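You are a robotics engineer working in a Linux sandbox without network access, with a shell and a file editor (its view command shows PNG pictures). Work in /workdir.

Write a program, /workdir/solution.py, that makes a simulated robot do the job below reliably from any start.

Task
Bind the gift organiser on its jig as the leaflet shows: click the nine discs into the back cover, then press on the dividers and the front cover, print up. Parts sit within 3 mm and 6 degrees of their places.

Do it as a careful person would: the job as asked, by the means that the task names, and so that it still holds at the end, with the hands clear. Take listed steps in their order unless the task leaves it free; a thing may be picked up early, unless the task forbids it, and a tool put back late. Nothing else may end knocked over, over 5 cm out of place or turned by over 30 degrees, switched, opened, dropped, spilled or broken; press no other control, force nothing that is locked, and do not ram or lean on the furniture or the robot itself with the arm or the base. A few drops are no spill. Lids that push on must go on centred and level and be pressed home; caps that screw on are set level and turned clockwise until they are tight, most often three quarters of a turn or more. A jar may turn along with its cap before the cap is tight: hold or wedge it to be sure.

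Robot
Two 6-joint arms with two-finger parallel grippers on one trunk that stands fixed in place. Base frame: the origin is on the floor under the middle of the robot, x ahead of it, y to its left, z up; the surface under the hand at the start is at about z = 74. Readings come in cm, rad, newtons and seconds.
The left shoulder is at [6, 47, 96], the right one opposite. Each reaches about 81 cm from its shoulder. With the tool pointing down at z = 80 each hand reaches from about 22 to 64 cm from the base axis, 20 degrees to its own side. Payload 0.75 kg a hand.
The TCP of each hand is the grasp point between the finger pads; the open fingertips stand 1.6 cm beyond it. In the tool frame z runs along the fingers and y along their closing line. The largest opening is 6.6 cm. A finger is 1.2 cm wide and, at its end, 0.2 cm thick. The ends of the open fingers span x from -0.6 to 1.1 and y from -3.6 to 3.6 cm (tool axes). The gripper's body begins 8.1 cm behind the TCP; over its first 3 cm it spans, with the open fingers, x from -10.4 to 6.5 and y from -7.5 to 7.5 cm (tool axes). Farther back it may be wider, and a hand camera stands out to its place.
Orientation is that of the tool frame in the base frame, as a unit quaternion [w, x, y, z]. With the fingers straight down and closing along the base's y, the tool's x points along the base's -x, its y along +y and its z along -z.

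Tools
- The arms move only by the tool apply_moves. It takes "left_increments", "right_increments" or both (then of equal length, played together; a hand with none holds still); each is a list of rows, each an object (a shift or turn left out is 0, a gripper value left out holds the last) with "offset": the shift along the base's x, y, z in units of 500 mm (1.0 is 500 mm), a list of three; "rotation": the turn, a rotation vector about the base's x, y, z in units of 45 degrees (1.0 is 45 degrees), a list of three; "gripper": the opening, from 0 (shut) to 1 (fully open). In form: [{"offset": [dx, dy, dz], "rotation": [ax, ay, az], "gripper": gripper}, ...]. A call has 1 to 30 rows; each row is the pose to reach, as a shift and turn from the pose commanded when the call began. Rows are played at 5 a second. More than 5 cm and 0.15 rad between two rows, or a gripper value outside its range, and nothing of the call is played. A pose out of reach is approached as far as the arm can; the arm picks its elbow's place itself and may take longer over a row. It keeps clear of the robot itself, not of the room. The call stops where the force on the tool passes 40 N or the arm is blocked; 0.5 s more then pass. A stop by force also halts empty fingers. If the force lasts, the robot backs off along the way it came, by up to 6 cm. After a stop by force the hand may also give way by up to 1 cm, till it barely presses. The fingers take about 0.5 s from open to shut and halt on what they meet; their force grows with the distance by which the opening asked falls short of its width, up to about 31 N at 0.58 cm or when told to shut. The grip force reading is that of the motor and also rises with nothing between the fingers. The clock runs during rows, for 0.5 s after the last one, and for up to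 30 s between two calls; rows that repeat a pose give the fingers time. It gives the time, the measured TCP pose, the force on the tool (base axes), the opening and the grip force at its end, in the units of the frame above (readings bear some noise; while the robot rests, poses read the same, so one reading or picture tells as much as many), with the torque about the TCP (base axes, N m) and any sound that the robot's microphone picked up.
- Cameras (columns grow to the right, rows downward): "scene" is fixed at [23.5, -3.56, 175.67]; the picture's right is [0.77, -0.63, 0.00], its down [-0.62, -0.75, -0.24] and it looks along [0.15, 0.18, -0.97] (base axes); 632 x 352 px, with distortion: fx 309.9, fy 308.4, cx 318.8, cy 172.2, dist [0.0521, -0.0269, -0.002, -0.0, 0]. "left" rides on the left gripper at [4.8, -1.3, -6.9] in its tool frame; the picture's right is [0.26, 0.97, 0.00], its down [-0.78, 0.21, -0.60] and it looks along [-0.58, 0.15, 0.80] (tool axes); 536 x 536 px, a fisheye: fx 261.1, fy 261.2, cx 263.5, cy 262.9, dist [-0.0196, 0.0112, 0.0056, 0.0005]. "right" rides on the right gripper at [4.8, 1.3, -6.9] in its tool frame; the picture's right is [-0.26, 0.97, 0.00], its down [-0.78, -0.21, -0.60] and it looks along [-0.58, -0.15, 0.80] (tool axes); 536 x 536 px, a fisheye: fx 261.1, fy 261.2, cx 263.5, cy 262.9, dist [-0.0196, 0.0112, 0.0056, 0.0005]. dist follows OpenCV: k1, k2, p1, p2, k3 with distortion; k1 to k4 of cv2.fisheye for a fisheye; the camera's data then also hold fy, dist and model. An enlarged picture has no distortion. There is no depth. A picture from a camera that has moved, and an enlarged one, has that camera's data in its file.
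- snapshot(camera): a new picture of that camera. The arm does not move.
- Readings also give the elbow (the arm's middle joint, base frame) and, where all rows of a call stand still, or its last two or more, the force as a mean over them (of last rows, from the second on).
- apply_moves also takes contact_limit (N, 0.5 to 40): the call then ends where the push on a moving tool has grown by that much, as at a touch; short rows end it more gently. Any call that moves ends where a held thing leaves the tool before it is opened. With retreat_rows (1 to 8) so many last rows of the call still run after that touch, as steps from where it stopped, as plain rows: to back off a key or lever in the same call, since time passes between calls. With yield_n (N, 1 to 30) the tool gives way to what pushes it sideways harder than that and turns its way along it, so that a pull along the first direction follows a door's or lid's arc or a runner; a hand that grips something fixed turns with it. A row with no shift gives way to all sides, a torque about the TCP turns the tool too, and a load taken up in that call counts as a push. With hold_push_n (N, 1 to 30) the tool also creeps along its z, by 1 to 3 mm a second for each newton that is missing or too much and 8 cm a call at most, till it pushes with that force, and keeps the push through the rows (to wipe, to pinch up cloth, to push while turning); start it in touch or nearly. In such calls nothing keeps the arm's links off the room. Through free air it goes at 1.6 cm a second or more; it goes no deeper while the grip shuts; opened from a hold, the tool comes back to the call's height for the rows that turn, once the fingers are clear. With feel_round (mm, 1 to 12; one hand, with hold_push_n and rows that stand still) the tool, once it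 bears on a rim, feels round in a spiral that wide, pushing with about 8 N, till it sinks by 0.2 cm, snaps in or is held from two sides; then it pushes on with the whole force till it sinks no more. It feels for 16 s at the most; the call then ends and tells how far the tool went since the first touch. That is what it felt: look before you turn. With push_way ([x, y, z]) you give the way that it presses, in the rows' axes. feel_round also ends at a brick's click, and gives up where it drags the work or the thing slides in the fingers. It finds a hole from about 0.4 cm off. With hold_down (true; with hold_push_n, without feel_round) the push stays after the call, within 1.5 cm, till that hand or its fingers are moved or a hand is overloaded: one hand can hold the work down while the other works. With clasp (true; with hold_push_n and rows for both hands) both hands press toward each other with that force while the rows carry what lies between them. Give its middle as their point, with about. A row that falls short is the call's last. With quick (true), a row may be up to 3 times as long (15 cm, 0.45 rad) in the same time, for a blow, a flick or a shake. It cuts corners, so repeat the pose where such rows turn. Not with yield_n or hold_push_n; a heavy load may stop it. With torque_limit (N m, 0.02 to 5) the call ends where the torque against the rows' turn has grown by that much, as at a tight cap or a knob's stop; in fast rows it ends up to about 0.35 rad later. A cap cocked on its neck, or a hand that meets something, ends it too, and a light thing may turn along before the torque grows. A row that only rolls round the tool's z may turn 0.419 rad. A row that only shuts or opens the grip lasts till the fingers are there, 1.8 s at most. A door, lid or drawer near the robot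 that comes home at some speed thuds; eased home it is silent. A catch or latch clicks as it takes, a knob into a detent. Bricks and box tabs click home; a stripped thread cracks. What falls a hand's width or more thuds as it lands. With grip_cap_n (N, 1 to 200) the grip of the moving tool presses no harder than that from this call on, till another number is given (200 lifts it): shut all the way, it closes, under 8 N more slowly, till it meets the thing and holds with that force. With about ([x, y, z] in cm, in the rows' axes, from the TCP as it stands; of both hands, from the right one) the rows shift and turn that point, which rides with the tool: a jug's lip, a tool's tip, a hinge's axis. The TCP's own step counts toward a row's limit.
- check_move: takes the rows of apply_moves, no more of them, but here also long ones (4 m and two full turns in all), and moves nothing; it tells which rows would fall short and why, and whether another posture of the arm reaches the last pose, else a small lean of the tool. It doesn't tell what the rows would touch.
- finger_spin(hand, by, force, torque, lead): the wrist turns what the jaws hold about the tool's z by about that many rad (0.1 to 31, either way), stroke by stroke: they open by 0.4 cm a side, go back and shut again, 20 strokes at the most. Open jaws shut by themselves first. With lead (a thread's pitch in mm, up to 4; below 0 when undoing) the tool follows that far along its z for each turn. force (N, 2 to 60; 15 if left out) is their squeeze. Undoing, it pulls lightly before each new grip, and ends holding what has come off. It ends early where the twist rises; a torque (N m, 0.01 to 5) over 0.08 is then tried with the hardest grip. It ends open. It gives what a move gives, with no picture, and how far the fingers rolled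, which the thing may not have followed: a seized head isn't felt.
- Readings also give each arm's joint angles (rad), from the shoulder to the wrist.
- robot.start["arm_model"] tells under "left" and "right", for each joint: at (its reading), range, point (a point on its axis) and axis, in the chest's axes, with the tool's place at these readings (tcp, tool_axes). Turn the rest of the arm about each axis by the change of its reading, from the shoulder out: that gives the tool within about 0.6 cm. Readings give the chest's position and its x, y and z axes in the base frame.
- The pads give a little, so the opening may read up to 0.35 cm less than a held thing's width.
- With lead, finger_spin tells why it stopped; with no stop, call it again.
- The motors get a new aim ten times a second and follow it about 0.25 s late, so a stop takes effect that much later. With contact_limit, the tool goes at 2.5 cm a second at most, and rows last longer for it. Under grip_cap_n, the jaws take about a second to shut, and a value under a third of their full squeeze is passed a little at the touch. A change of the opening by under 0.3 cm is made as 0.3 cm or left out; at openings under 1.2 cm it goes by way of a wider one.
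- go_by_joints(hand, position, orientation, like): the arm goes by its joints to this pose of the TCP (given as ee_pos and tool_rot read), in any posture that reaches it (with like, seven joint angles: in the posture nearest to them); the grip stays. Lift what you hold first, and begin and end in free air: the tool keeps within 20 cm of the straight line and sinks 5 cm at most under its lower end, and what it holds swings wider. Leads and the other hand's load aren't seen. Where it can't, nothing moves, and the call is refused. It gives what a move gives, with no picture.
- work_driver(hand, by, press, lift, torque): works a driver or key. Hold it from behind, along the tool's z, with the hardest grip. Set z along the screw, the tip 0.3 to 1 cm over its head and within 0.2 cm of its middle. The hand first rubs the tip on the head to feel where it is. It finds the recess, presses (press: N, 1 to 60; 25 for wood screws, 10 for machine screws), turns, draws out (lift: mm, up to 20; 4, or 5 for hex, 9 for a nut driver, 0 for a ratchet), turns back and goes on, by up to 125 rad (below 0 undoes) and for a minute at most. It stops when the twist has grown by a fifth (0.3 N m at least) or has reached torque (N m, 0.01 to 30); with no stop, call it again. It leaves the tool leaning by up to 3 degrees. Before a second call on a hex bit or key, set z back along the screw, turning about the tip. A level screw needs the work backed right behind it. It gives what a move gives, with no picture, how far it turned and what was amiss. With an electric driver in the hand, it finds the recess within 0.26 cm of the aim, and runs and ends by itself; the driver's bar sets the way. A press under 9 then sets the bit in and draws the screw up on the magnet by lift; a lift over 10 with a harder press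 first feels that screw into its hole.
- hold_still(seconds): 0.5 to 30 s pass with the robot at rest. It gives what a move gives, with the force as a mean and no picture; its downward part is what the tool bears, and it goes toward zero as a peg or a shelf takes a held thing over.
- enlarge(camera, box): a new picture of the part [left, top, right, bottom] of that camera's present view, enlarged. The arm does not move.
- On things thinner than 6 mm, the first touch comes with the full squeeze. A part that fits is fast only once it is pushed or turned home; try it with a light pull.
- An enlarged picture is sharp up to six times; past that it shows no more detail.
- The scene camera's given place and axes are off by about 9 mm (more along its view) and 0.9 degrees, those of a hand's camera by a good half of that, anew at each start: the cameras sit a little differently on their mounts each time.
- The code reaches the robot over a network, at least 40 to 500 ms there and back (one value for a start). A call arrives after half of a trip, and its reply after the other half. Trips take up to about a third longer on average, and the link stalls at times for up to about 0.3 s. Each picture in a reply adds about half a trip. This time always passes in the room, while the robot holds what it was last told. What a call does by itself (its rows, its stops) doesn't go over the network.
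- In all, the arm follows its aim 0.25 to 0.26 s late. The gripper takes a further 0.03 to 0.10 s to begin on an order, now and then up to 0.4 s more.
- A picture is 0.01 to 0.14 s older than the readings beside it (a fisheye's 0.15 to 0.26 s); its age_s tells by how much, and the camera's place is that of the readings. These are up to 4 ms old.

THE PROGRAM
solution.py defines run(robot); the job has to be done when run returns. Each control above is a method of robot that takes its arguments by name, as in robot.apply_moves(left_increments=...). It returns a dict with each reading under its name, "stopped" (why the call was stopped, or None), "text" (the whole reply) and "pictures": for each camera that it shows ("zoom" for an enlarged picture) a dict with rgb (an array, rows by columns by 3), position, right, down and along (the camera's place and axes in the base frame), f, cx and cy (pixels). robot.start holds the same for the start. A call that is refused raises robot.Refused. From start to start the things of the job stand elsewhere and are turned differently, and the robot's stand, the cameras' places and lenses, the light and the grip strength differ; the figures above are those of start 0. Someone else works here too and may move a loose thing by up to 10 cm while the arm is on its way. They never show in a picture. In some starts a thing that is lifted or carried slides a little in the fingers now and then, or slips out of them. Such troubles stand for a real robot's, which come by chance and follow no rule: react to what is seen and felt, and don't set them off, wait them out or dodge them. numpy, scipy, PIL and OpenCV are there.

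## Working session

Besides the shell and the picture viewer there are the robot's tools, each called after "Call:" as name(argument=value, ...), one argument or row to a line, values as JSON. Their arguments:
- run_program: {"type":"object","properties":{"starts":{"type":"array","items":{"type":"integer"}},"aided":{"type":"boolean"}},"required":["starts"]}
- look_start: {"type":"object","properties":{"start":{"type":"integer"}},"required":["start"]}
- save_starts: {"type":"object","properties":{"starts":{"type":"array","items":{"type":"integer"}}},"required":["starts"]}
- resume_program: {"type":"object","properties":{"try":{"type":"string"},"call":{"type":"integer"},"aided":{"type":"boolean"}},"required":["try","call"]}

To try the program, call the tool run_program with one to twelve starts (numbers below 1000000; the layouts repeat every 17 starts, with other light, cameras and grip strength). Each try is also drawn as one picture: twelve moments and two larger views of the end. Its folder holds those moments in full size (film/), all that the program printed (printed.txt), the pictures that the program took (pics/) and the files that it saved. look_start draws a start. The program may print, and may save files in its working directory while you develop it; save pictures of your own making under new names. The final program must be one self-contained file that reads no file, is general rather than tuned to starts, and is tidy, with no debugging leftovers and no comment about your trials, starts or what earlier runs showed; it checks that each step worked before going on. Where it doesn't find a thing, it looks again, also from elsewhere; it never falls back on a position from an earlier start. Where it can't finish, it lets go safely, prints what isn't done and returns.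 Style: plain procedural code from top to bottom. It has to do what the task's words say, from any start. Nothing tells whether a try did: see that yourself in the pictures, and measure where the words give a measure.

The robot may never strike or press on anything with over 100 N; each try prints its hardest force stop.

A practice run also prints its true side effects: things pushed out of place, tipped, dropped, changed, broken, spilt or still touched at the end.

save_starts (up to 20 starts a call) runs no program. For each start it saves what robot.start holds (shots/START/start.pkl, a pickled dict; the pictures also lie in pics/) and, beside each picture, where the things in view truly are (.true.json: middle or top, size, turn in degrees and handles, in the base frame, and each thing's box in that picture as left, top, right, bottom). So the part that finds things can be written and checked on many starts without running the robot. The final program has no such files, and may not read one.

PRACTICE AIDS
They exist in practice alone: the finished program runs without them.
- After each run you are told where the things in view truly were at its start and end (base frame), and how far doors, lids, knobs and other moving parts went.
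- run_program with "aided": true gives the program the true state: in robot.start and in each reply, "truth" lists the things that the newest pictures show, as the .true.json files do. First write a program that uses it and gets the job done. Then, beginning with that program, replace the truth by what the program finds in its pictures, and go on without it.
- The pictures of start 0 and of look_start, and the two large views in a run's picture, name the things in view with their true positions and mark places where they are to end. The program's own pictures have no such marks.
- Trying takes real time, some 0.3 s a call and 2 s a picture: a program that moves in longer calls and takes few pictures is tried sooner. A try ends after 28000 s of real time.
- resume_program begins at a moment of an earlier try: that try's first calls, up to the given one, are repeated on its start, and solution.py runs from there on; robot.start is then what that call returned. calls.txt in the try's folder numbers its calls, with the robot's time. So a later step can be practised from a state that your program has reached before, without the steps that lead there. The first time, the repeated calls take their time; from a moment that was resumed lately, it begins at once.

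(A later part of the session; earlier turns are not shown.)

Call:
run_program(
  starts=[200,201,202,203,204,205,206,207,208,209,210,211],
)

```text
start 200: the program ran to its end; ended at 834 s after 504 calls; force stops 0; side effects: none; picture: runs/049_start200/film.png
truly, at the start (base frame, cm): gold binding disc middle [34.2, 42.8, 76.3], turned -75.0 degrees; gold binding disc middle [35.5, 37.8, 76.3], turned -75.0 degrees; gold binding disc middle [36.9, 32.7, 76.3], turned -75.0 degrees; gold binding disc middle [40.9, 44.6, 76.3], turned -75.0 degrees; gold binding disc middle [42.3, 39.6, 76.3], turned -75.0 degrees; gold binding disc middle [43.6, 34.6, 76.3], turned -75.0 degrees; gold binding disc middle [47.7, 46.4, 76.3], turned -75.0 degrees; gold binding disc middle [49.0, 41.4, 76.3], turned -75.0 degrees; gold binding disc middle [50.4, 36.4, 76.3], turned -75.0 degrees; green budget divider middle [39.3, -15.5, 84.7], turned 82.0 degrees; yellow gifts divider middle [40.5, -6.6, 84.7], turned 82.0 degrees; pink cards divider middle [38.9, -18.5, 84.7], turned 82.0 degrees; purple party divider middle [40.1, -9.6, 84.7], turned 82.0 degrees; blue menu divider middle [39.7, -12.5, 84.7], turned 82.0 degrees; floral front cover middle [38.4, -21.5, 84.7], turned -98.0 degrees; red check back cover middle [39.4, 12.8, 76.7], turned -90.0 degrees
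truly, at the end (base frame, cm): gold binding disc middle [44.5, 22.8, 77.2], turned -91.0 degrees; gold binding disc middle [36.9, 22.8, 77.2], turned -91.0 degrees; gold binding disc middle [29.2, 22.8, 77.2], turned -91.0 degrees; gold binding disc middle [47.0, 22.8, 77.2], turned -91.0 degrees; gold binding disc middle [39.4, 22.8, 77.2], turned -91.0 degrees; gold binding disc middle [31.8, 22.8, 77.2], turned -91.0 degrees; gold binding disc middle [49.6, 22.8, 77.2], turned -90.0 degrees; gold binding disc middle [41.9, 22.8, 77.2], turned -90.0 degrees; gold binding disc middle [34.3, 22.8, 77.2], turned -92.0 degrees; green budget divider middle [38.8, 12.3, 77.0], turned -93.0 degrees; yellow gifts divider middle [40.5, -6.6, 84.7], turned 82.0 degrees; pink cards divider middle [38.9, -18.5, 84.7], turned 82.0 degrees; purple party divider middle [40.1, -9.6, 84.7], turned 82.0 degrees; blue menu divider middle [39.7, -12.5, 84.7], turned 82.0 degrees; floral front cover middle [38.4, -21.5, 84.7], turned 82.0 degrees; red check back cover middle [39.4, 12.8, 76.7], turned -90.0 degrees
Not done: these sheets are not bound: green, yellow, pink, purple, blue, floral

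start 201: the program ran to its end; ended at 1288 s after 800 calls; force stops 0; side effects: none; picture: runs/049_start201/film.png
truly, at the start (base frame, cm): gold binding disc middle [39.7, 42.7, 76.3], turned -94.0 degrees; gold binding disc middle [39.3, 37.5, 76.3], turned -94.0 degrees; gold binding disc middle [38.9, 32.3, 76.3], turned -94.0 degrees; gold binding disc middle [46.7, 42.2, 76.3], turned -94.0 degrees; gold binding disc middle [46.3, 37.0, 76.3], turned -94.0 degrees; gold binding disc middle [45.9, 31.8, 76.3], turned -94.0 degrees; gold binding disc middle [53.6, 41.7, 76.3], turned -94.0 degrees; gold binding disc middle [53.2, 36.5, 76.3], turned -94.0 degrees; gold binding disc middle [52.9, 31.3, 76.3], turned -94.0 degrees; green budget divider middle [43.9, -15.4, 84.7], turned 85.0 degrees; yellow gifts divider middle [44.7, -6.4, 84.7], turned 85.0 degrees; pink cards divider middle [43.7, -18.4, 84.7], turned 85.0 degrees; purple party divider middle [44.4, -9.4, 84.7], turned 85.0 degrees; blue menu divider middle [44.2, -12.4, 84.7], turned 85.0 degrees; floral front cover middle [43.4, -21.5, 84.7], turned -95.0 degrees; disc holder middle [46.3, 37.0, 74.8], turned -94.0 degrees
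truly, at the end (base frame, cm): gold binding disc middle [49.5, 22.9, 77.2], turned -90.0 degrees; gold binding disc middle [41.9, 22.9, 77.2], turned -91.0 degrees; gold binding disc middle [34.2, 22.9, 77.2], turned -90.0 degrees; gold binding disc middle [52.0, 22.9, 77.2], turned -90.0 degrees; gold binding disc middle [44.4, 22.9, 77.2], turned -90.0 degrees; gold binding disc middle [36.8, 22.9, 77.2], turned -90.0 degrees; gold binding disc middle [54.6, 22.9, 77.2], turned -90.0 degrees; gold binding disc middle [46.9, 22.9, 77.2], turned -90.0 degrees; gold binding disc middle [39.3, 22.9, 77.2], turned -90.0 degrees; green budget divider middle [44.4, 12.9, 76.8], turned -90.0 degrees; yellow gifts divider middle [44.4, 12.9, 77.0], turned -90.0 degrees; pink cards divider middle [44.4, 12.9, 77.2], turned -90.0 degrees; purple party divider middle [44.4, 12.9, 77.4], turned -90.0 degrees; blue menu divider middle [44.4, 12.9, 77.5], turned -90.0 degrees; floral front cover middle [44.4, 12.9, 77.7], turned -90.0 degrees; red check back cover middle [44.4, 12.9, 76.7], turned -90.0 degrees
Done: nine discs, five dividers and the front cover clicked home.

start 202: the program ran to its end; ended at 916 s after 604 calls; force stops 0; side effects: none; picture: runs/049_start202/film.png
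truly, at the start (base frame, cm): gold binding disc middle [34.6, 39.6, 76.3], turned -91.0 degrees; gold binding disc middle [34.5, 34.4, 76.3], turned -91.0 degrees; gold binding disc middle [34.5, 29.2, 76.3], turned -91.0 degrees; gold binding disc middle [41.6, 39.6, 76.3], turned -91.0 degrees; gold binding disc middle [41.5, 34.4, 76.3], turned -91.0 degrees; gold binding disc middle [41.5, 29.2, 76.3], turned -91.0 degrees; gold binding disc middle [48.6, 39.5, 76.3], turned -91.0 degrees; gold binding disc middle [48.5, 34.3, 76.3], turned -91.0 degrees; gold binding disc middle [48.5, 29.1, 76.3], turned -91.0 degrees; green budget divider middle [41.4, -20.8, 84.7], turned 87.0 degrees; yellow gifts divider middle [41.8, -11.8, 84.7], turned 87.0 degrees; pink cards divider middle [41.3, -23.8, 84.7], turned 87.0 degrees; purple party divider middle [41.7, -14.8, 84.7], turned 87.0 degrees; blue menu divider middle [41.5, -17.8, 84.7], turned 87.0 degrees; floral front cover middle [41.1, -26.9, 84.7], turned -93.0 degrees; red check back cover middle [39.4, 7.8, 76.7], turned -90.0 degrees
truly, at the end (base frame, cm): gold binding disc middle [44.5, 17.8, 77.2], turned -90.0 degrees; gold binding disc middle [36.9, 17.9, 77.2], turned -90.0 degrees; gold binding disc middle [29.2, 17.9, 77.2], turned -90.0 degrees; gold binding disc middle [47.0, 17.8, 77.2], turned -90.0 degrees; gold binding disc middle [39.4, 17.9, 77.2], turned -90.0 degrees; gold binding disc middle [31.8, 17.9, 77.2], turned -90.0 degrees; gold binding disc middle [49.6, 17.8, 77.2], turned -90.0 degrees; gold binding disc middle [41.9, 17.8, 77.2], turned -90.0 degrees; gold binding disc middle [34.3, 17.9, 77.2], turned -90.0 degrees; green budget divider middle [39.4, 7.9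, 76.8], turned -90.0 degrees; yellow gifts divider middle [39.4, 7.9, 77.0], turned -90.0 degrees; pink cards divider middle [39.4, 7.9, 77.2], turned -90.0 degrees; purple party divider middle [39.3, 7.9, 77.4], turned -90.0 degrees; blue menu divider middle [39.4, 7.9, 77.5], turned -90.0 degrees; floral front cover middle [39.4, 7.9, 77.7], turned -90.0 degrees; red check back cover middle [39.4, 7.9, 76.7], turned -90.0 degrees
Done: nine discs, five dividers and the front cover clicked home.

start 203: the program ran to its end; ended at 959 s after 538 calls; force stops 0; side effects: none; picture: runs/049_start203/film.png
truly, at the start (base frame, cm): gold binding disc middle [34.9, 39.5, 76.3], turned -92.0 degrees; gold binding disc middle [34.7, 34.3, 76.3], turned -92.0 degrees; gold binding disc middle [34.5, 29.1, 76.3], turned -92.0 degrees; gold binding disc middle [41.9, 39.2, 76.3], turned -92.0 degrees; gold binding disc middle [41.7, 34.0, 76.3], turned -92.0 degrees; gold binding disc middle [41.5, 28.8, 76.3], turned -92.0 degrees; gold binding disc middle [48.9, 38.9, 76.3], turned -92.0 degrees; gold binding disc middle [48.7, 33.7, 76.3], turned -92.0 degrees; gold binding disc middle [48.5, 28.5, 76.3], turned -92.0 degrees; green budget divider middle [39.2, -20.1, 84.7], turned 92.0 degrees; yellow gifts divider middle [38.9, -11.1, 84.7], turned 92.0 degrees; pink cards divider middle [39.4, -23.1, 84.7], turned 92.0 degrees; purple party divider middle [39.0, -14.1, 84.7], turned 92.0 degrees; blue menu divider middle [39.1, -17.1, 84.7], turned 92.0 degrees; floral front cover middle [39.5, -26.2, 84.7], turned -88.0 degrees; red check back cover middle [39.4, 7.8, 76.7], turned -90.0 degrees
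truly, at the end (base frame, cm): gold binding disc middle [44.5, 17.8, 77.2], turned -91.0 degrees; gold binding disc middle [36.9, 17.8, 77.2], turned -91.0 degrees; gold binding disc middle [29.2, 17.8, 77.2], turned -90.0 degrees; gold binding disc middle [47.0, 17.8, 77.2], turned -90.0 degrees; gold binding disc middle [39.4, 17.8, 77.2], turned -91.0 degrees; gold binding disc middle [31.8, 17.8, 77.2], turned -90.0 degrees; gold binding disc middle [49.6, 17.8, 77.2], turned -90.0 degrees; gold binding disc middle [41.9, 17.8, 77.2], turned -89.0 degrees; gold binding disc middle [34.3, 17.8, 77.2], turned -90.0 degrees; green budget divider middle [39.4, 7.8, 76.8], turned -90.0 degrees; yellow gifts divider middle [39.4, 7.8, 77.0], turned -90.0 degrees; pink cards divider middle [39.3, 7.8, 77.2], turned -90.0 degrees; purple party divider middle [39.4, 7.8, 77.4], turned -90.0 degrees; blue menu divider middle [39.5, 7.8, 77.5], turned -89.0 degrees; floral front cover middle [39.4, 7.8, 77.7], turned -90.0 degrees; red check back cover middle [39.4, 7.8, 76.7], turned -90.0 degrees
Done: nine discs, five dividers and the front cover clicked home.

start 204: the program ran to its end; ended at 702 s after 522 calls; force stops 0; side effects: none; picture: runs/049_start204/film.png
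truly, at the start (base frame, cm): gold binding disc middle [38.1, 44.1, 76.3], turned -86.0 degrees; gold binding disc middle [38.5, 38.9, 76.3], turned -86.0 degrees; gold binding disc middle [38.8, 33.7, 76.3], turned -86.0 degrees; gold binding disc middle [45.1, 44.6, 76.3], turned -86.0 degrees; gold binding disc middle [45.4, 39.4, 76.3], turned -86.0 degrees; gold binding disc middle [45.8, 34.2, 76.3], turned -86.0 degrees; gold binding disc middle [52.1, 45.1, 76.3], turned -86.0 degrees; gold binding disc middle [52.4, 39.9, 76.3], turned -86.0 degrees; gold binding disc middle [52.8, 34.7, 76.3], turned -86.0 degrees; green budget divider middle [43.6, -14.5, 84.7], turned 97.0 degrees; yellow gifts divider middle [42.5, -5.6, 84.7], turned 97.0 degrees; pink cards divider middle [44.0, -17.5, 84.7], turned 97.0 degrees; purple party divider middle [42.9, -8.6, 84.7], turned 97.0 degrees; blue menu divider middle [43.3, -11.5, 84.7], turned 97.0 degrees; floral front cover middle [44.4, -20.6, 84.7], turned -83.0 degrees; disc holder middle [45.4, 39.4, 74.8], turned -86.0 degrees
truly, at the end (base frame, cm): gold binding disc middle [49.5, 22.9, 77.2], turned -90.0 degrees; gold binding disc middle [41.9, 22.9, 77.2], turned -90.0 degrees; gold binding disc middle [34.3, 22.9, 77.2], turned -90.0 degrees; gold binding disc middle [52.0, 22.9, 77.2], turned -90.0 degrees; gold binding disc middle [44.4, 22.9, 77.2], turned -90.0 degrees; gold binding disc middle [36.8, 22.9, 77.2], turned -90.0 degrees; gold binding disc middle [54.6, 22.9, 77.2], turned -90.0 degrees; gold binding disc middle [47.0, 22.9, 77.2], turned -89.0 degrees; gold binding disc middle [39.3, 22.9, 77.2], turned -90.0 degrees; green budget divider middle [44.4, 12.9, 76.8], turned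 -90.0 degrees; yellow gifts divider middle [44.4, 12.9, 77.0], turned -90.0 degrees; pink cards divider middle [44.4, 12.9, 77.2], turned -90.0 degrees; purple party divider middle [44.4, 12.9, 77.4], turned -90.0 degrees; blue menu divider middle [44.1, 6.8, 78.2], turned -88.0 degrees; floral front cover middle [44.5, -20.6, 84.7], turned -83.0 degrees; red check back cover middle [44.4, 12.9, 76.7], turned -90.0 degrees
Not done: these sheets are not bound: blue, floral

start 205: the program ran to its end; ended at 1024 s after 563 calls; force stops 0; side effects: none; picture: runs/049_start205/film.png
truly, at the start (base frame, cm): gold binding disc middle [38.1, 42.9, 76.3], turned -88.0 degrees; gold binding disc middle [38.3, 37.7, 76.3], turned -88.0 degrees; gold binding disc middle [38.5, 32.5, 76.3], turned -88.0 degrees; gold binding disc middle [45.1, 43.1, 76.3], turned -88.0 degrees; gold binding disc middle [45.3, 37.9, 76.3], turned -88.0 degrees; gold binding disc middle [45.5, 32.7, 76.3], turned -88.0 degrees; gold binding disc middle [52.1, 43.4, 76.3], turned -88.0 degrees; gold binding disc middle [52.3, 38.2, 76.3], turned -88.0 degrees; gold binding disc middle [52.5, 33.0, 76.3], turned -88.0 degrees; green budget divider middle [42.8, -15.2, 84.7], turned 83.0 degrees; yellow gifts divider middle [43.9, -6.3, 84.7], turned 83.0 degrees; pink cards divider middle [42.4, -18.2, 84.7], turned 83.0 degrees; purple party divider middle [43.5, -9.2, 84.7], turned 83.0 degrees; blue menu divider middle [43.1, -12.2, 84.7], turned 83.0 degrees; floral front cover middle [42.0, -21.2, 84.7], turned -97.0 degrees; disc holder middle [45.3, 37.9, 74.8], turned -88.0 degrees
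truly, at the end (base frame, cm): gold binding disc middle [49.5, 22.8, 77.2], turned -91.0 degrees; gold binding disc middle [41.9, 22.8, 77.2], turned -90.0 degrees; gold binding disc middle [34.2, 22.8, 77.2], turned -90.0 degrees; gold binding disc middle [52.0, 22.8, 77.2], turned -90.0 degrees; gold binding disc middle [44.4, 22.8, 77.2], turned -91.0 degrees; gold binding disc middle [36.8, 22.8, 77.2], turned -89.0 degrees; gold binding disc middle [54.6, 22.8, 77.2], turned -90.0 degrees; gold binding disc middle [46.9, 22.8, 77.2], turned -90.0 degrees; gold binding disc middle [39.3, 22.8, 77.2], turned -89.0 degrees; green budget divider middle [44.4, 12.8, 76.8], turned -90.0 degrees; yellow gifts divider middle [44.4, 12.8, 77.0], turned -90.0 degrees; pink cards divider middle [44.4, 12.8, 77.2], turned -90.0 degrees; purple party divider middle [44.5, 12.8, 77.4], turned -90.0 degrees; blue menu divider middle [44.5, 12.8, 77.5], turned -90.0 degrees; floral front cover middle [44.4, 12.8, 77.7], turned -90.0 degrees; red check back cover middle [44.4, 12.8, 76.7], turned -90.0 degrees
Done: nine discs, five dividers and the front cover clicked home.

start 206: the program ran to its end; ended at 784 s after 537 calls; force stops 0; side effects: none; picture: runs/049_start206/film.png
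truly, at the start (base frame, cm): gold binding disc middle [33.1, 38.0, 76.3], turned -98.0 degrees; gold binding disc middle [32.4, 32.9, 76.3], turned -98.0 degrees; gold binding disc middle [31.7, 27.7, 76.3], turned -98.0 degrees; gold binding disc middle [40.0, 37.1, 76.3], turned -98.0 degrees; gold binding disc middle [39.3, 32.0, 76.3], turned -98.0 degrees; gold binding disc middle [38.7, 26.8, 76.3], turned -98.0 degrees; gold binding disc middle [47.0, 36.2, 76.3], turned -98.0 degrees; gold binding disc middle [46.3, 31.0, 76.3], turned -98.0 degrees; gold binding disc middle [45.6, 25.9, 76.3], turned -98.0 degrees; green budget divider middle [39.1, -19.7, 84.7], turned 81.0 degrees; yellow gifts divider middle [40.5, -10.8, 84.7], turned 81.0 degrees; pink cards divider middle [38.7, -22.7, 84.7], turned 81.0 degrees; purple party divider middle [40.0, -13.8, 84.7], turned 81.0 degrees; blue menu divider middle [39.6, -16.8, 84.7], turned 81.0 degrees; floral front cover middle [38.2, -25.7, 84.7], turned -99.0 degrees; red check back cover middle [39.4, 7.8, 76.7], turned -90.0 degrees
truly, at the end (base frame, cm): gold binding disc middle [44.5, 17.9, 77.2], turned -90.0 degrees; gold binding disc middle [36.8, 17.9, 77.2], turned -90.0 degrees; gold binding disc middle [29.2, 17.8, 77.2], turned -90.0 degrees; gold binding disc middle [47.0, 17.9, 77.2], turned -90.0 degrees; gold binding disc middle [39.4, 17.9, 77.2], turned -90.0 degrees; gold binding disc middle [31.8, 17.9, 77.2], turned -90.0 degrees; gold binding disc middle [49.5, 17.9, 77.2], turned -90.0 degrees; gold binding disc middle [41.9, 17.9, 77.2], turned -90.0 degrees; gold binding disc middle [34.3, 17.9, 77.2], turned -90.0 degrees; green budget divider middle [39.4, 7.9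, 76.8], turned -90.0 degrees; yellow gifts divider middle [39.3, 7.9, 77.0], turned -90.0 degrees; pink cards divider middle [39.4, 7.9, 77.2], turned -90.0 degrees; purple party divider middle [39.4, 7.9, 77.4], turned -90.0 degrees; blue menu divider middle [39.5, 7.9, 77.5], turned -90.0 degrees; floral front cover middle [39.4, 7.9, 77.7], turned -90.0 degrees; red check back cover middle [39.4, 7.9, 76.7], turned -90.0 degrees
Done: nine discs, five dividers and the front cover clicked home.

start 207: the program ran to its end; ended at 765 s after 541 calls; force stops 0; side effects: none; picture: runs/049_start207/film.png
truly, at the start (base frame, cm): gold binding disc middle [43.4, 39.5, 76.3], turned -87.0 degrees; gold binding disc middle [43.7, 34.3, 76.3], turned -87.0 degrees; gold binding disc middle [44.0, 29.1, 76.3], turned -87.0 degrees; gold binding disc middle [50.4, 39.9, 76.3], turned -87.0 degrees; gold binding disc middle [50.7, 34.7, 76.3], turned -87.0 degrees; gold binding disc middle [51.0, 29.5, 76.3], turned -87.0 degrees; gold binding disc middle [57.3, 40.3, 76.3], turned -87.0 degrees; gold binding disc middle [57.6, 35.1, 76.3], turned -87.0 degrees; gold binding disc middle [57.9, 29.9, 76.3], turned -87.0 degrees; green budget divider middle [50.4, -20.8, 84.7], turned 81.0 degrees; yellow gifts divider middle [51.8, -11.9, 84.7], turned 81.0 degrees; pink cards divider middle [49.9, -23.8, 84.7], turned 81.0 degrees; purple party divider middle [51.3, -14.9, 84.7], turned 81.0 degrees; blue menu divider middle [50.9, -17.9, 84.7], turned 81.0 degrees; floral front cover middle [49.5, -26.8, 84.7], turned -99.0 degrees; disc holder middle [50.7, 34.7, 74.8], turned -87.0 degrees
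truly, at the end (base frame, cm): gold binding disc middle [54.5, 17.8, 77.2], turned -90.0 degrees; gold binding disc middle [46.9, 17.8, 77.2], turned -90.0 degrees; gold binding disc middle [39.2, 17.8, 77.2], turned -90.0 degrees; gold binding disc middle [57.0, 17.9, 77.2], turned -90.0 degrees; gold binding disc middle [49.4, 17.8, 77.2], turned -89.0 degrees; gold binding disc middle [41.8, 17.8, 77.2], turned -90.0 degrees; gold binding disc middle [59.6, 17.9, 77.2], turned -89.0 degrees; gold binding disc middle [51.9, 17.8, 77.2], turned -90.0 degrees; gold binding disc middle [44.3, 17.8, 77.2], turned -90.0 degrees; green budget divider middle [49.4, 7.8, 76.8], turned -90.0 degrees; yellow gifts divider middle [49.3, 7.8, 77.0], turned -90.0 degrees; pink cards divider middle [49.4, 7.8, 77.2], turned -90.0 degrees; purple party divider middle [49.5, 7.8, 77.4], turned -89.0 degrees; blue menu divider middle [49.4, 7.8, 77.5], turned -90.0 degrees; floral front cover middle [49.4, 7.8, 77.7], turned -90.0 degrees; red check back cover middle [49.4, 7.8, 76.7], turned -90.0 degrees
Done: nine discs, five dividers and the front cover clicked home.

start 208: the program ran to its end; ended at 821 s after 513 calls; force stops 0; side effects: none; picture: runs/049_start208/film.png
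truly, at the start (base frame, cm): gold binding disc middle [40.8, 45.4, 76.3], turned -103.0 degrees; gold binding disc middle [39.6, 40.3, 76.3], turned -103.0 degrees; gold binding disc middle [38.4, 35.2, 76.3], turned -103.0 degrees; gold binding disc middle [47.6, 43.8, 76.3], turned -103.0 degrees; gold binding disc middle [46.4, 38.7, 76.3], turned -103.0 degrees; gold binding disc middle [45.2, 33.6, 76.3], turned -103.0 degrees; gold binding disc middle [54.4, 42.2, 76.3], turned -103.0 degrees; gold binding disc middle [53.2, 37.1, 76.3], turned -103.0 degrees; gold binding disc middle [52.0, 32.0, 76.3], turned -103.0 degrees; green budget divider middle [43.4, -15.6, 84.7], turned 104.0 degrees; yellow gifts divider middle [41.2, -6.9, 84.7], turned 104.0 degrees; pink cards divider middle [44.2, -18.5, 84.7], turned 104.0 degrees; purple party divider middle [42.0, -9.8, 84.7], turned 104.0 degrees; blue menu divider middle [42.7, -12.7, 84.7], turned 104.0 degrees; floral front cover middle [44.9, -21.5, 84.7], turned -76.0 degrees; sheet sorter middle [43.1, -14.3, 77.1], turned -76.0 degrees
truly, at the end (base frame, cm): gold binding disc middle [49.5, 22.8, 77.2], turned -90.0 degrees; gold binding disc middle [41.8, 22.8, 77.2], turned -89.0 degrees; gold binding disc middle [34.2, 22.8, 77.2], turned -90.0 degrees; gold binding disc middle [52.0, 22.8, 77.2], turned -90.0 degrees; gold binding disc middle [44.4, 22.8, 77.2], turned -91.0 degrees; gold binding disc middle [36.8, 22.8, 77.2], turned -89.0 degrees; gold binding disc middle [54.5, 22.8, 77.2], turned -91.0 degrees; gold binding disc middle [46.9, 22.8, 77.2], turned -90.0 degrees; gold binding disc middle [39.3, 22.8, 77.2], turned -89.0 degrees; green budget divider middle [44.4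, 12.8, 76.8], turned -90.0 degrees; yellow gifts divider middle [44.4, 12.8, 77.0], turned -90.0 degrees; pink cards divider middle [44.3, 12.8, 77.2], turned -90.0 degrees; purple party divider middle [44.4, 12.8, 77.4], turned -90.0 degrees; blue menu divider middle [44.4, 12.8, 77.5], turned -90.0 degrees; floral front cover middle [44.4, 12.8, 77.7], turned -90.0 degrees; red check back cover middle [44.4, 12.8, 76.7], turned -90.0 degrees
Done: nine discs, five dividers and the front cover clicked home.

start 209: the program ran to its end; ended at 958 s after 569 calls; force stops 0; side effects: none; picture: runs/049_start209/film.png
truly, at the start (base frame, cm): gold binding disc middle [34.5, 39.6, 76.3], turned -101.0 degrees; gold binding disc middle [33.5, 34.5, 76.3], turned -101.0 degrees; gold binding disc middle [32.5, 29.4, 76.3], turned -101.0 degrees; gold binding disc middle [41.4, 38.2, 76.3], turned -101.0 degrees; gold binding disc middle [40.4, 33.1, 76.3], turned -101.0 degrees; gold binding disc middle [39.3, 28.1, 76.3], turned -101.0 degrees; gold binding disc middle [48.2, 36.9, 76.3], turned -101.0 degrees; gold binding disc middle [47.2, 31.8, 76.3], turned -101.0 degrees; gold binding disc middle [46.2, 26.7, 76.3], turned -101.0 degrees; green budget divider middle [38.4, -19.9, 84.7], turned 86.0 degrees; yellow gifts divider middle [39.1, -10.9, 84.7], turned 86.0 degrees; pink cards divider middle [38.2, -22.9, 84.7], turned 86.0 degrees; purple party divider middle [38.9, -13.9, 84.7], turned 86.0 degrees; blue menu divider middle [38.7, -16.9, 84.7], turned 86.0 degrees; floral front cover middle [38.0, -25.9, 84.7], turned -94.0 degrees; disc holder middle [40.4, 33.1, 74.8], turned -101.0 degrees
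truly, at the end (base frame, cm): gold binding disc middle [44.6, 17.8, 77.2], turned -90.0 degrees; gold binding disc middle [37.0, 17.9, 77.2], turned -89.0 degrees; gold binding disc middle [29.4, 17.9, 77.2], turned -90.0 degrees; gold binding disc middle [47.2, 17.8, 77.2], turned -90.0 degrees; gold binding disc middle [39.5, 17.8, 77.2], turned -90.0 degrees; gold binding disc middle [31.9, 17.9, 77.2], turned -90.0 degrees; gold binding disc middle [49.7, 17.8, 77.2], turned -90.0 degrees; gold binding disc middle [42.1, 17.8, 77.2], turned -90.0 degrees; gold binding disc middle [34.5, 17.9, 77.2], turned -89.0 degrees; green budget divider middle [39.5, 7.8, 76.8], turned -90.0 degrees; yellow gifts divider middle [39.5, 7.8, 77.0], turned -90.0 degrees; pink cards divider middle [39.4, 7.8, 77.2], turned -91.0 degrees; purple party divider middle [39.5, 7.8, 77.4], turned -90.0 degrees; blue menu divider middle [39.5, 7.8, 77.5], turned -90.0 degrees; floral front cover middle [39.5, 7.8, 77.7], turned -90.0 degrees; red check back cover middle [39.5, 7.8, 76.7], turned -90.0 degrees
Done: nine discs, five dividers and the front cover clicked home.

start 210: the program ran to its end; ended at 1015 s after 557 calls; force stops 0; side effects: none; picture: runs/049_start210/film.png
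truly, at the start (base frame, cm): gold binding disc middle [35.2, 37.6, 76.3], turned -87.0 degrees; gold binding disc middle [35.4, 32.4, 76.3], turned -87.0 degrees; gold binding disc middle [35.7, 27.3, 76.3], turned -87.0 degrees; gold binding disc middle [42.2, 38.0, 76.3], turned -87.0 degrees; gold binding disc middle [42.4, 32.8, 76.3], turned -87.0 degrees; gold binding disc middle [42.7, 27.6, 76.3], turned -87.0 degrees; gold binding disc middle [49.2, 38.3, 76.3], turned -87.0 degrees; gold binding disc middle [49.4, 33.1, 76.3], turned -87.0 degrees; gold binding disc middle [49.7, 27.9, 76.3], turned -87.0 degrees; green budget divider middle [38.9, -20.4, 84.7], turned 97.0 degrees; yellow gifts divider middle [37.8, -11.5, 84.7], turned 97.0 degrees; pink cards divider middle [39.3, -23.4, 84.7], turned 97.0 degrees; purple party divider middle [38.2, -14.5, 84.7], turned 97.0 degrees; blue menu divider middle [38.6, -17.5, 84.7], turned 97.0 degrees; floral front cover middle [39.7, -26.5, 84.7], turned -83.0 degrees; red check back cover middle [39.4, 7.8, 76.7], turned -90.0 degrees
truly, at the end (base frame, cm): gold binding disc middle [44.5, 17.8, 77.2], turned -90.0 degrees; gold binding disc middle [36.9, 17.8, 77.2], turned -89.0 degrees; gold binding disc middle [29.3, 17.8, 77.2], turned -90.0 degrees; gold binding disc middle [47.1, 17.8, 77.2], turned -90.0 degrees; gold binding disc middle [39.5, 17.8, 77.2], turned -90.0 degrees; gold binding disc middle [31.8, 17.8, 77.2], turned -90.0 degrees; gold binding disc middle [49.6, 17.8, 77.2], turned -90.0 degrees; gold binding disc middle [42.0, 17.8, 77.2], turned -90.0 degrees; gold binding disc middle [34.4, 17.8, 77.2], turned -90.0 degrees; green budget divider middle [39.4, 7.8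, 76.8], turned -90.0 degrees; yellow gifts divider middle [39.5, 7.8, 77.0], turned -90.0 degrees; pink cards divider middle [39.5, 7.8, 77.2], turned -90.0 degrees; purple party divider middle [39.5, 7.8, 77.4], turned -90.0 degrees; blue menu divider middle [39.5, 7.8, 77.5], turned -90.0 degrees; floral front cover middle [39.5, 7.8, 77.7], turned -90.0 degrees; red check back cover middle [39.4, 7.8, 76.7], turned -90.0 degrees
Done: nine discs, five dividers and the front cover clicked home.

start 211: the program ran to its end; ended at 850 s after 587 calls; force stops 0; side effects: none; picture: runs/049_start211/film.png
truly, at the start (base frame, cm): gold binding disc middle [39.3, 38.7, 76.3], turned -81.0 degrees; gold binding disc middle [40.2, 33.6, 76.3], turned -81.0 degrees; gold binding disc middle [41.0, 28.4, 76.3], turned -81.0 degrees; gold binding disc middle [46.2, 39.8, 76.3], turned -81.0 degrees; gold binding disc middle [47.1, 34.7, 76.3], turned -81.0 degrees; gold binding disc middle [47.9, 29.5, 76.3], turned -81.0 degrees; gold binding disc middle [53.1, 40.9, 76.3], turned -81.0 degrees; gold binding disc middle [54.0, 35.8, 76.3], turned -81.0 degrees; gold binding disc middle [54.8, 30.7, 76.3], turned -81.0 degrees; green budget divider middle [42.4, -20.4, 84.7], turned 90.0 degrees; yellow gifts divider middle [42.4, -11.4, 84.7], turned 90.0 degrees; pink cards divider middle [42.4, -23.4, 84.7], turned 90.0 degrees; purple party divider middle [42.4, -14.4, 84.7], turned 90.0 degrees; blue menu divider middle [42.4, -17.4, 84.7], turned 90.0 degrees; floral front cover middle [42.4, -26.5, 84.7], turned -90.0 degrees; red check back cover middle [44.4, 7.8, 76.7], turned -90.0 degrees
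truly, at the end (base frame, cm): gold binding disc middle [49.5, 17.8, 77.2], turned -90.0 degrees; gold binding disc middle [41.9, 17.8, 77.2], turned -89.0 degrees; gold binding disc middle [34.3, 17.8, 77.2], turned -90.0 degrees; gold binding disc middle [52.0, 17.8, 77.2], turned -90.0 degrees; gold binding disc middle [44.4, 17.8, 77.2], turned -89.0 degrees; gold binding disc middle [36.8, 17.8, 77.2], turned -90.0 degrees; gold binding disc middle [54.6, 17.8, 77.2], turned -90.0 degrees; gold binding disc middle [47.0, 17.8, 77.2], turned -90.0 degrees; gold binding disc middle [39.3, 17.8, 77.2], turned -90.0 degrees; green budget divider middle [44.4, 7.8, 76.8], turned -90.0 degrees; yellow gifts divider middle [44.4, 7.8, 77.0], turned -90.0 degrees; pink cards divider middle [44.4, 7.8, 77.2], turned -90.0 degrees; purple party divider middle [44.4, 7.8, 77.4], turned -90.0 degrees; blue menu divider middle [44.4, 7.8, 77.5], turned -90.0 degrees; floral front cover middle [44.4, 7.8, 77.7], turned -90.0 degrees; red check back cover middle [44.4, 7.8, 76.7], turned -90.0 degrees
Done: nine discs, five dividers and the front cover clicked home.
```

```bash
cd /workdir/dev; sed -n '/^===== green/,$p' ../runs/049_start200/log.txt | grep -E '^(sheet|in hand|laid|sloping|flat|fallen)|heard' | sed -n '/in hand/,$p' | awk '/^sheet/{sub(/\] [0-9.]+ \[.*/,"] " substr($0,index($0,"] ")+2,4))} {print}' | cut -c1-100 | head -48; echo; sed -n '/^===== blue/,$p' ../runs/049_start204/log.txt | grep -E '^(sheet|in hand|laid|sloping|flat|fallen)|heard' | sed -n '/in hand/,$p' | awk '/^sheet/{sub(/\] [0-9.]+ \[.*/,"] " substr($0,index($0,"] ")+2,4))} {print}' | cut -c1-100 | head -34
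```

```text
in hand [ 0.15 -0.01 -0.5 ] [-1.42  0.44  0.16]
sheet green [-59.56  -0.78  -1.41   1.05  -0.81   6.43] 0.80
in hand [-0.54 -0.12 -0.4 ] [1.25 0.32 1.53]
sheet green [-58.56   0.35  -0.21   0.07  -0.69   3.78] 0.83
in hand [-0.57 -0.07 -0.38] [1.1  0.11 1.7 ]
sheet green [-57.75   0.24  -0.22   0.02  -0.58   3.15] 0.88
in hand [-0.59 -0.06 -0.36] [ 0.99 -0.1   1.6 ]
sheet green [-57.69   0.05  -0.19   0.08  -0.37   2.64] 0.93
in hand [-0.62 -0.08 -0.35] [ 1.22 -0.19  1.59]
sheet green [-57.99  -0.4    0.02   0.01  -0.42   1.3 ] 0.91
in hand [-0.66 -0.08 -0.37] [ 1.28 -0.25  1.71]
sheet green [-57.16  -0.62   0.14   0.    -0.13   1.07] 0.84
in hand [-0.64 -0.12 -0.28] [ 0.67 -0.16  1.83]
laid [ 0.8   0.53 -0.99  1.13 -0.66  0.83]
sheet green [ 5.82  0.38 -4.44 -0.04 -0.36  2.1 ] 0.97
sheet green [ 5.81  0.38 -4.43 -0.04 -0.35  2.1 ] 0.96
sheet green [-13.86  -4.64  -2.76  -0.16  -1.     0.51] 0.60
sheet green [ 2.6  -1.93 -3.43 -0.26 -0.92  0.64] 0.72
sheet green [ 5.87  0.41 -4.44 -0.03 -0.35  2.12] 0.97
sheet green [ 0.22  0.59 -3.31 -0.04 -0.95  0.36] 0.94
sheet green [ 0.23  0.56 -3.3  -0.05 -0.97  0.36] 0.95
sheet green [ 0.24  0.56 -3.41 -0.04 -0.98  0.36] 0.93
sheet green [ 0.27  0.51 -3.38 -0.05 -0.97  0.37] 0.94
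sheet green [ 0.23  0.59 -3.36 -0.05 -0.96  0.36] 0.94
sheet green [ 0.25  0.56 -3.43 -0.05 -0.98  0.36] 0.94
sheet green [ 0.23  0.56 -3.37 -0.05 -0.97  0.36] 0.94
sheet green [ 0.29  0.52 -3.48 -0.05 -0.99  0.36] 0.94
sheet green [ 0.23  0.63 -3.48 -0.04 -0.98  0.36] 0.94
sheet green [ 0.28  0.54 -3.43 -0.04 -0.98  0.37] 0.93
sheet green [ 0.25  0.53 -3.42 -0.05 -0.99  0.36] 0.94
sheet green [ 0.22  0.55 -3.37 -0.05 -0.97  0.36] 0.94
sheet green [ 0.23  0.52 -3.42 -0.05 -0.98  0.36] 0.95
sheet green [ 0.32  0.53 -3.46 -0.05 -0.99  0.38] 0.94
sheet green [ 0.27  0.54 -3.39 -0.06 -0.98  0.36] 0.95
sheet green [ 0.24  0.55 -3.4  -0.05 -0.98  0.36] 0.94
sheet green [ 0.24  0.59 -3.35 -0.04 -0.97  0.36] 0.94
sheet green [ 0.24  0.47 -3.37 -0.05 -0.96  0.36] 0.93

in hand [-0.18 -0.9   0.65] [-0.41 -0.5  -3.74]
sheet blue [-82.44  -4.49   4.95  -1.13 -34.55  20.7 ] 0.98
in hand [-0.11 -0.52  0.66] [-0.55 -0.85 -3.58]
sheet blue [-58.5    0.97   2.94  -0.51  -0.31   5.81] 0.81
in hand [ 0.01 -0.56  0.3 ] [ 0.39  0.44 -2.9 ]
sheet blue [-57.33   0.04   0.24  -0.26  -0.19   4.38] 0.82
in hand [ 0.01 -0.54  0.29] [ 0.38  0.42 -2.95]
sheet blue [-58.03  -0.14  -0.1   -0.07  -0.51   3.25] 0.84
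in hand [ 0.02 -0.56  0.27] [ 0.39  0.46 -3.05]
sheet blue [-58.16  -0.16   0.13  -0.08  -0.36   1.72] 0.78
in hand [ 0.02 -0.56  0.29] [ 0.35  0.57 -3.08]
sheet blue [-58.17  -0.25   0.13  -0.03  -0.37   1.2 ] 0.80
in hand [ 0.02 -0.69  0.26] [ 0.48  0.57 -3.17]
laid [-0.07  0.07  0.25 -0.   -0.06 -0.01]
sheet blue [-5.05 -3.3  -0.41 -0.22 -0.2   0.81] 0.53
sheet blue [-7.14 -3.5  -0.22 -0.23 -0.25  0.65] 0.49
sheet blue [-13.07  -4.21   1.14  -0.33  -0.61   0.36] 0.47
sheet blue [-2.09 -2.2   0.42 -0.4  -0.15  1.46] 0.51
sheet blue [-5.04 -3.34 -0.42 -0.22 -0.2   0.8 ] 0.53
sheet blue [-1.55 -1.98  0.42 -0.43 -0.13  1.45] 0.52
sheet blue [-4.99 -2.84 -0.59 -0.21 -0.26  0.72] 0.54
sheet blue [-0.87 -0.92  0.4  -0.5  -0.21  1.28] 0.56
sheet blue [-0.77 -1.02  0.46 -0.52 -0.2   1.3 ] 0.56
sheet blue [-2.82 -2.54 -1.18  0.12 -0.04  1.25] 0.46
sheet blue [-2.53 -3.18 -1.03  0.08 -0.01  1.32] 0.45
sheet blue [-1.67 -2.08  0.45 -0.43 -0.12  1.45] 0.50
sheet blue [ 0.48 -1.36 -3.31  0.31 -0.01  1.36] 0.48
```

```bash
cd /workdir/dev; cat lay.py
```

```text
# ---------------------------------------------------------------- laying a sheet on the discs

def stack():
    """The height of the top of what is bound."""
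    return 0.12 + 0.2 * len(state['bound'])


def inclined(height):
    return frame([0, SPINE, height], rx(-INCLINE))


def astray(S, goal):
    """How far the spine is off: along itself, and at its worse end across and in height."""
    return np.abs(carry(S, CORNERS) - carry(goal, CORNERS)).max(0)


def carry_sheet():
    """Carry the held sheet to over the discs. Tells whether it is still held."""
    hover = as_read('right', for_right(inclined(7)) @ state['grip'])
    go('right', frame([hover[0, 3], state['jig'][1, 3] - 22, tool('right')[2, 3] - 1], hover[:3, :3]), rest=0)
    if holds_sheet():
        go('right', hover, rest=2)
    return holds_sheet()


def set_on_discs(name):
    """Lower the held sheet's spine between the discs. Returns its pose, or None."""
    S = see_held(name, inclined(7), [4, 4, 4, 0.8, 0.8, 0.8])
    seat = max(0.9, stack() + 0.15)
    for _ in range(3):
        for height in (4.2, 3.2, 2.9, 2.8, 2.7, 2.7, 2.7):
            if S is None:
                return None
            if S[2, 3] < 3.5 and (astray(S, inclined(S[2, 3])) < (0.18, 0.35, 0.35)).all():
                break
            S = steer(name, S, inclined(height))
        for height in (1.9, seat + 0.2, seat):
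            if S is not None and S[2, 3] > seat + 0.35 and (height > 1.8 or push('right') < 10):
                S = steer(name, S, inclined(height), 0.4)
        if S is None or (S[2, 3] < seat + 0.6 and (astray(S, inclined(S[2, 3])) < (0.5, 0.7, 0.5)).all()):
            return S
        S = steer(name, S, inclined(4.5))
    return None


def let_down(name, S):
    """Open the fingers and let the sheet's free edge ride down the lower one, which keeps steep to clear the sorter.

    The finger slides toward the edge's middle as far as the tab lets it: a sheet borne at a corner slews off the discs.
    It bears the sheet as long as it can, since one that falls far skids away from them."""
    grip = grip_on(name)
    start = tool('right') @ inv(state['grip']) @ grip
    width = sheet_size(name)[1] + (name == ORDER[0])
    slide = np.clip(tab_start(name) + 5.4, 0, 6.5)
    hinge = carry(S, [grip[0, 3], 0, 0])
    steep = np.degrees(np.arctan2(-S[2, 1], S[1, 1]))

    def slope(degrees):
        return rx(-degrees) @ [0, -1, 0]

    def jaws(u):
        return min(1.0 + 14 * u, 3.8)

    def pose(u):
        lean = steep + (74 - steep) * u
        foot = hinge + u * (np.array([hinge[0], SPINE, stack() + 0.2]) - hinge)
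        rests = foot + width * slope(steep + (13 - steep) * u) + [slide * min(u / 0.55, 1), 0, 0]
        on_finger = (width + grip[1, 3] + 1.7) * (1 - u ** 2)
        place = rests + (1.7 - on_finger) * slope(lean) + jaws(u) / 2 * (rx(-lean) @ [0, 0, 1])
        return frame(start[:3, 3] + place - carry(S, grip[:3, 3]), rx(steep - lean) @ start[:3, :3])

    set_grip('right', jaws(0))
    if not np.allclose(state['grip'], grip):
        go('right', start, pace=0.6)
    stages = np.linspace(0, 0.95, 20)[1:]
    play('right', [gap(start, pose(u)) for u in np.r_[stages, stages[-1], stages[-1]]], grip=[jaws(u) for u in stages])
    P('laid', vec(inv(pose(0.95)) @ tool('right')))  #D


def see_sloping(pic, name):
    """The pose of the sheet whose free edge still rests on the finger, or None."""
    spread = [4, 2, 3, 0.4, 0.7, 0.4]
    fits = [fit_sheet(pic, name, above(home(), 0.1) @ frame(axes=rx(-a)), spread, (0, 0, 0)) for a in (0, 12, 20)]
    S, shown = max(fits, key=lambda f: f[1])
    return S if shown > 0.7 and S[2, 1] < -0.12 else None


def slip_off(name):
    """Draw the finger from under the sheet's edge in short jerks. Returns the pose of the sheet, or None.

    A sheet that clings to the pad and comes along is pushed back and raised a little, which loosens it."""
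    for _ in range(7):
        pic = glance()
        S = see_sloping(pic, name)
        if S is None:
            return see_laid(pic, name)
        drawn = min(SPINE - S[1, 3], 1.2)
        P('sloping', vec(S))  #D
        if drawn > 0.15:
            set_grip('right', opening('right') - 2 * drawn)
            go('right', frame([0, 0.2, 0.7]) @ tool('right'), pace=0.4, rest=2)
        if opening('right') < 5.8:
            set_grip('right', opening('right') + 1.4)
        else:
            go('right', frame([0, -0.6, 0.3]) @ tool('right'), pace=0.7, rest=2)
    return None


def withdraw():
    """Take the right hand straight up and then back over the sorter."""
    T, jig = tool('right'), state['jig'][:3, 3]
    go('right', frame(np.r_[T[:2, 3], jig[2] + 29], T[:3, :3]), rest=0)
    go('right', frame(jig + [-10, -31, 33], T[:3, :3]), rest=0, grip=6.6)


# ---------------------------------------------------------------- pressing a sheet home

def home():
    return frame([0, SPINE, stack() + 0.1])


def see_laid(pic, name):
    """The pose of the sheet that lies loose on the jig, or None."""
    S = see_sheet(pic, name, above(home(), 0.2), [3, 1, 2, 0.4, 0.4, 0.15], (0, 0, 0))
    if S is not None and (astray(S, home()) < (0.5, 0.5, 0.8)).all() and abs(S[2, 1]) < 0.07:
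        S, _ = fit_outline([(pic, pic['eye'])], label_outline(name, 0.1), home(), [0.3, 0.1, 3, 0.5, 0.5, 0.03], [3, 2, 2], (0, 0, 0), S)
        P('flat', vec(S))  #D
    return S


def stroke(S, spot, spine):
    """Push a sheet by a point on its face till its spine lies at that y. Two fingers turn one that is askew."""
    yaw = np.arctan2(S[1, 0], S[0, 0])
    way = (carry(frame([0, spine, 0]), spot) - carry(S, spot)) * [1, 1, 0]
    snaps, level = state['snaps'], np.array([1, 1, 0, 0, 0, 1])
    touch_down(S @ frame(spot), 6.6 if abs(yaw) > 0.09 else 0, 12)
    lean_on('left', 6, 0.25)
    goal = frame(tool('left')[:3, 3] + way, turn([0, 0, -yaw]) @ tool('left')[:3, :3])
    ahead = np.zeros(6)
    for _ in range(4):
        before = tool('left')
        step = gap(before, goal) * level
        if step[:3] @ way < 0.15 * np.linalg.norm(way) or np.linalg.norm(ahead[:3]) > 2.0 or state['snaps'] > snaps:
            break
        shift('left', step, pace=0.15, rest=2, hold_push_n=3)
        ahead += step - gap(before, tool('left')) * level
    shift('left', [0, 0, 7], pace=1.0, lead=-ahead)


def flick(S):
    """Send a sheet between the discs with one quick stroke."""
    spot = (0, -17.5, 0)
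    way = (carry(frame([0, SPINE, 0]), spot) - carry(S, spot)) * [1, 1, 0]
    touch_down(S @ frame(spot), 0, 12)
    lean_on('left', 6, 0.25)
    play('left', [np.r_[10 * way / np.linalg.norm(way), 0, 0, 0]] * 2, quick=True)
    shift('left', [0, -1, 7], pace=1.0)


def slide_sheet(S, run_up):
    """Stroke a sheet toward its place. One that is askew is first drawn back from the discs and squared.

    A spine that has left the discs may catch on the sheet below; a run-up carries it over."""
    spine = carry(S, CORNERS)[:, 1]
    square = abs(S[0, 3]) < 0.38 and np.ptp(spine) < 1.1 and spine.max() < 0.1
    if square and spine.min() > -1.3:
        stroke(S, (0, -10.5, 0), SPINE + 0.3)
    elif square and not run_up:
        stroke(S, (0, -16.5, 0), SPINE + 0.3)
    elif square and -4 < S[1, 3] < -2.4:
        flick(S)
    else:
        stroke(S, (0, -12, 0), -3.6 if run_up else -2.8)


def press_on(name, S):
    """Square the laid sheet with the discs and press it home. Tells whether it clicked."""
    snaps, pressed, presses, unseen = state['snaps'], False, 0, 0
    for attempt in range(18):
        unseen = unseen + 1 if S is None else 0
        if presses == 5 or unseen == 5:
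            break
        if S is not None:
            pressed = not pressed and (astray(S, home())[:2] < 0.2 + 0.02 * attempt).all()
            if pressed:
                press_at(S @ frame([1.3, -2.75, 0]))
                presses += 1
            else:
                slide_sheet(S, attempt % 8 > 1)
            ptruth(name)  #D
            if state['snaps'] > snaps:
                return True
        pic = watch(attempt % len(WATCHES) if S is None else 0)
        S = pic and see_laid(pic, name)
    return False


def fetch_sheet(name):
    """Bring a sheet to over the discs. One that slips out is taken up again. Tells whether the hand holds it."""
    state['drawn'], misses = None, 0
    for _ in range(10):
        if state['drawn'] is None:
            S = take_sheet(name, misses) if find_sorter() else None
        else:
            S = find_fallen(name)
            if S is None:
                return False
            S = retake_sheet(name, S, misses)
        misses = misses + 1 if S is None else 0
        if S is not None and lift_sheet(name, S) and carry_sheet():
            return True
    return False


def bind_sheet(name):
    """Take a sheet from the sorter, lay it on the discs and press it home. Tells whether it is bound."""
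    P('=====', name, state['reply']['clock'])  #D
    save_state()  #D
    snaps = state['snaps']
    S = set_on_discs(name) if fetch_sheet(name) else None
    if state['drawn'] is None:
        return False
    ptruth(name)  #D
    if holds_sheet():
        if S is None:
            S = inclined(2.6)
            go('right', as_read('right', for_right(S) @ state['grip']), rest=2, pace=1.0)
        let_down(name, S)
        S = slip_off(name)
    withdraw()
    ptruth(name)  #D
    return state['snaps'] > snaps or press_on(name, S)
```

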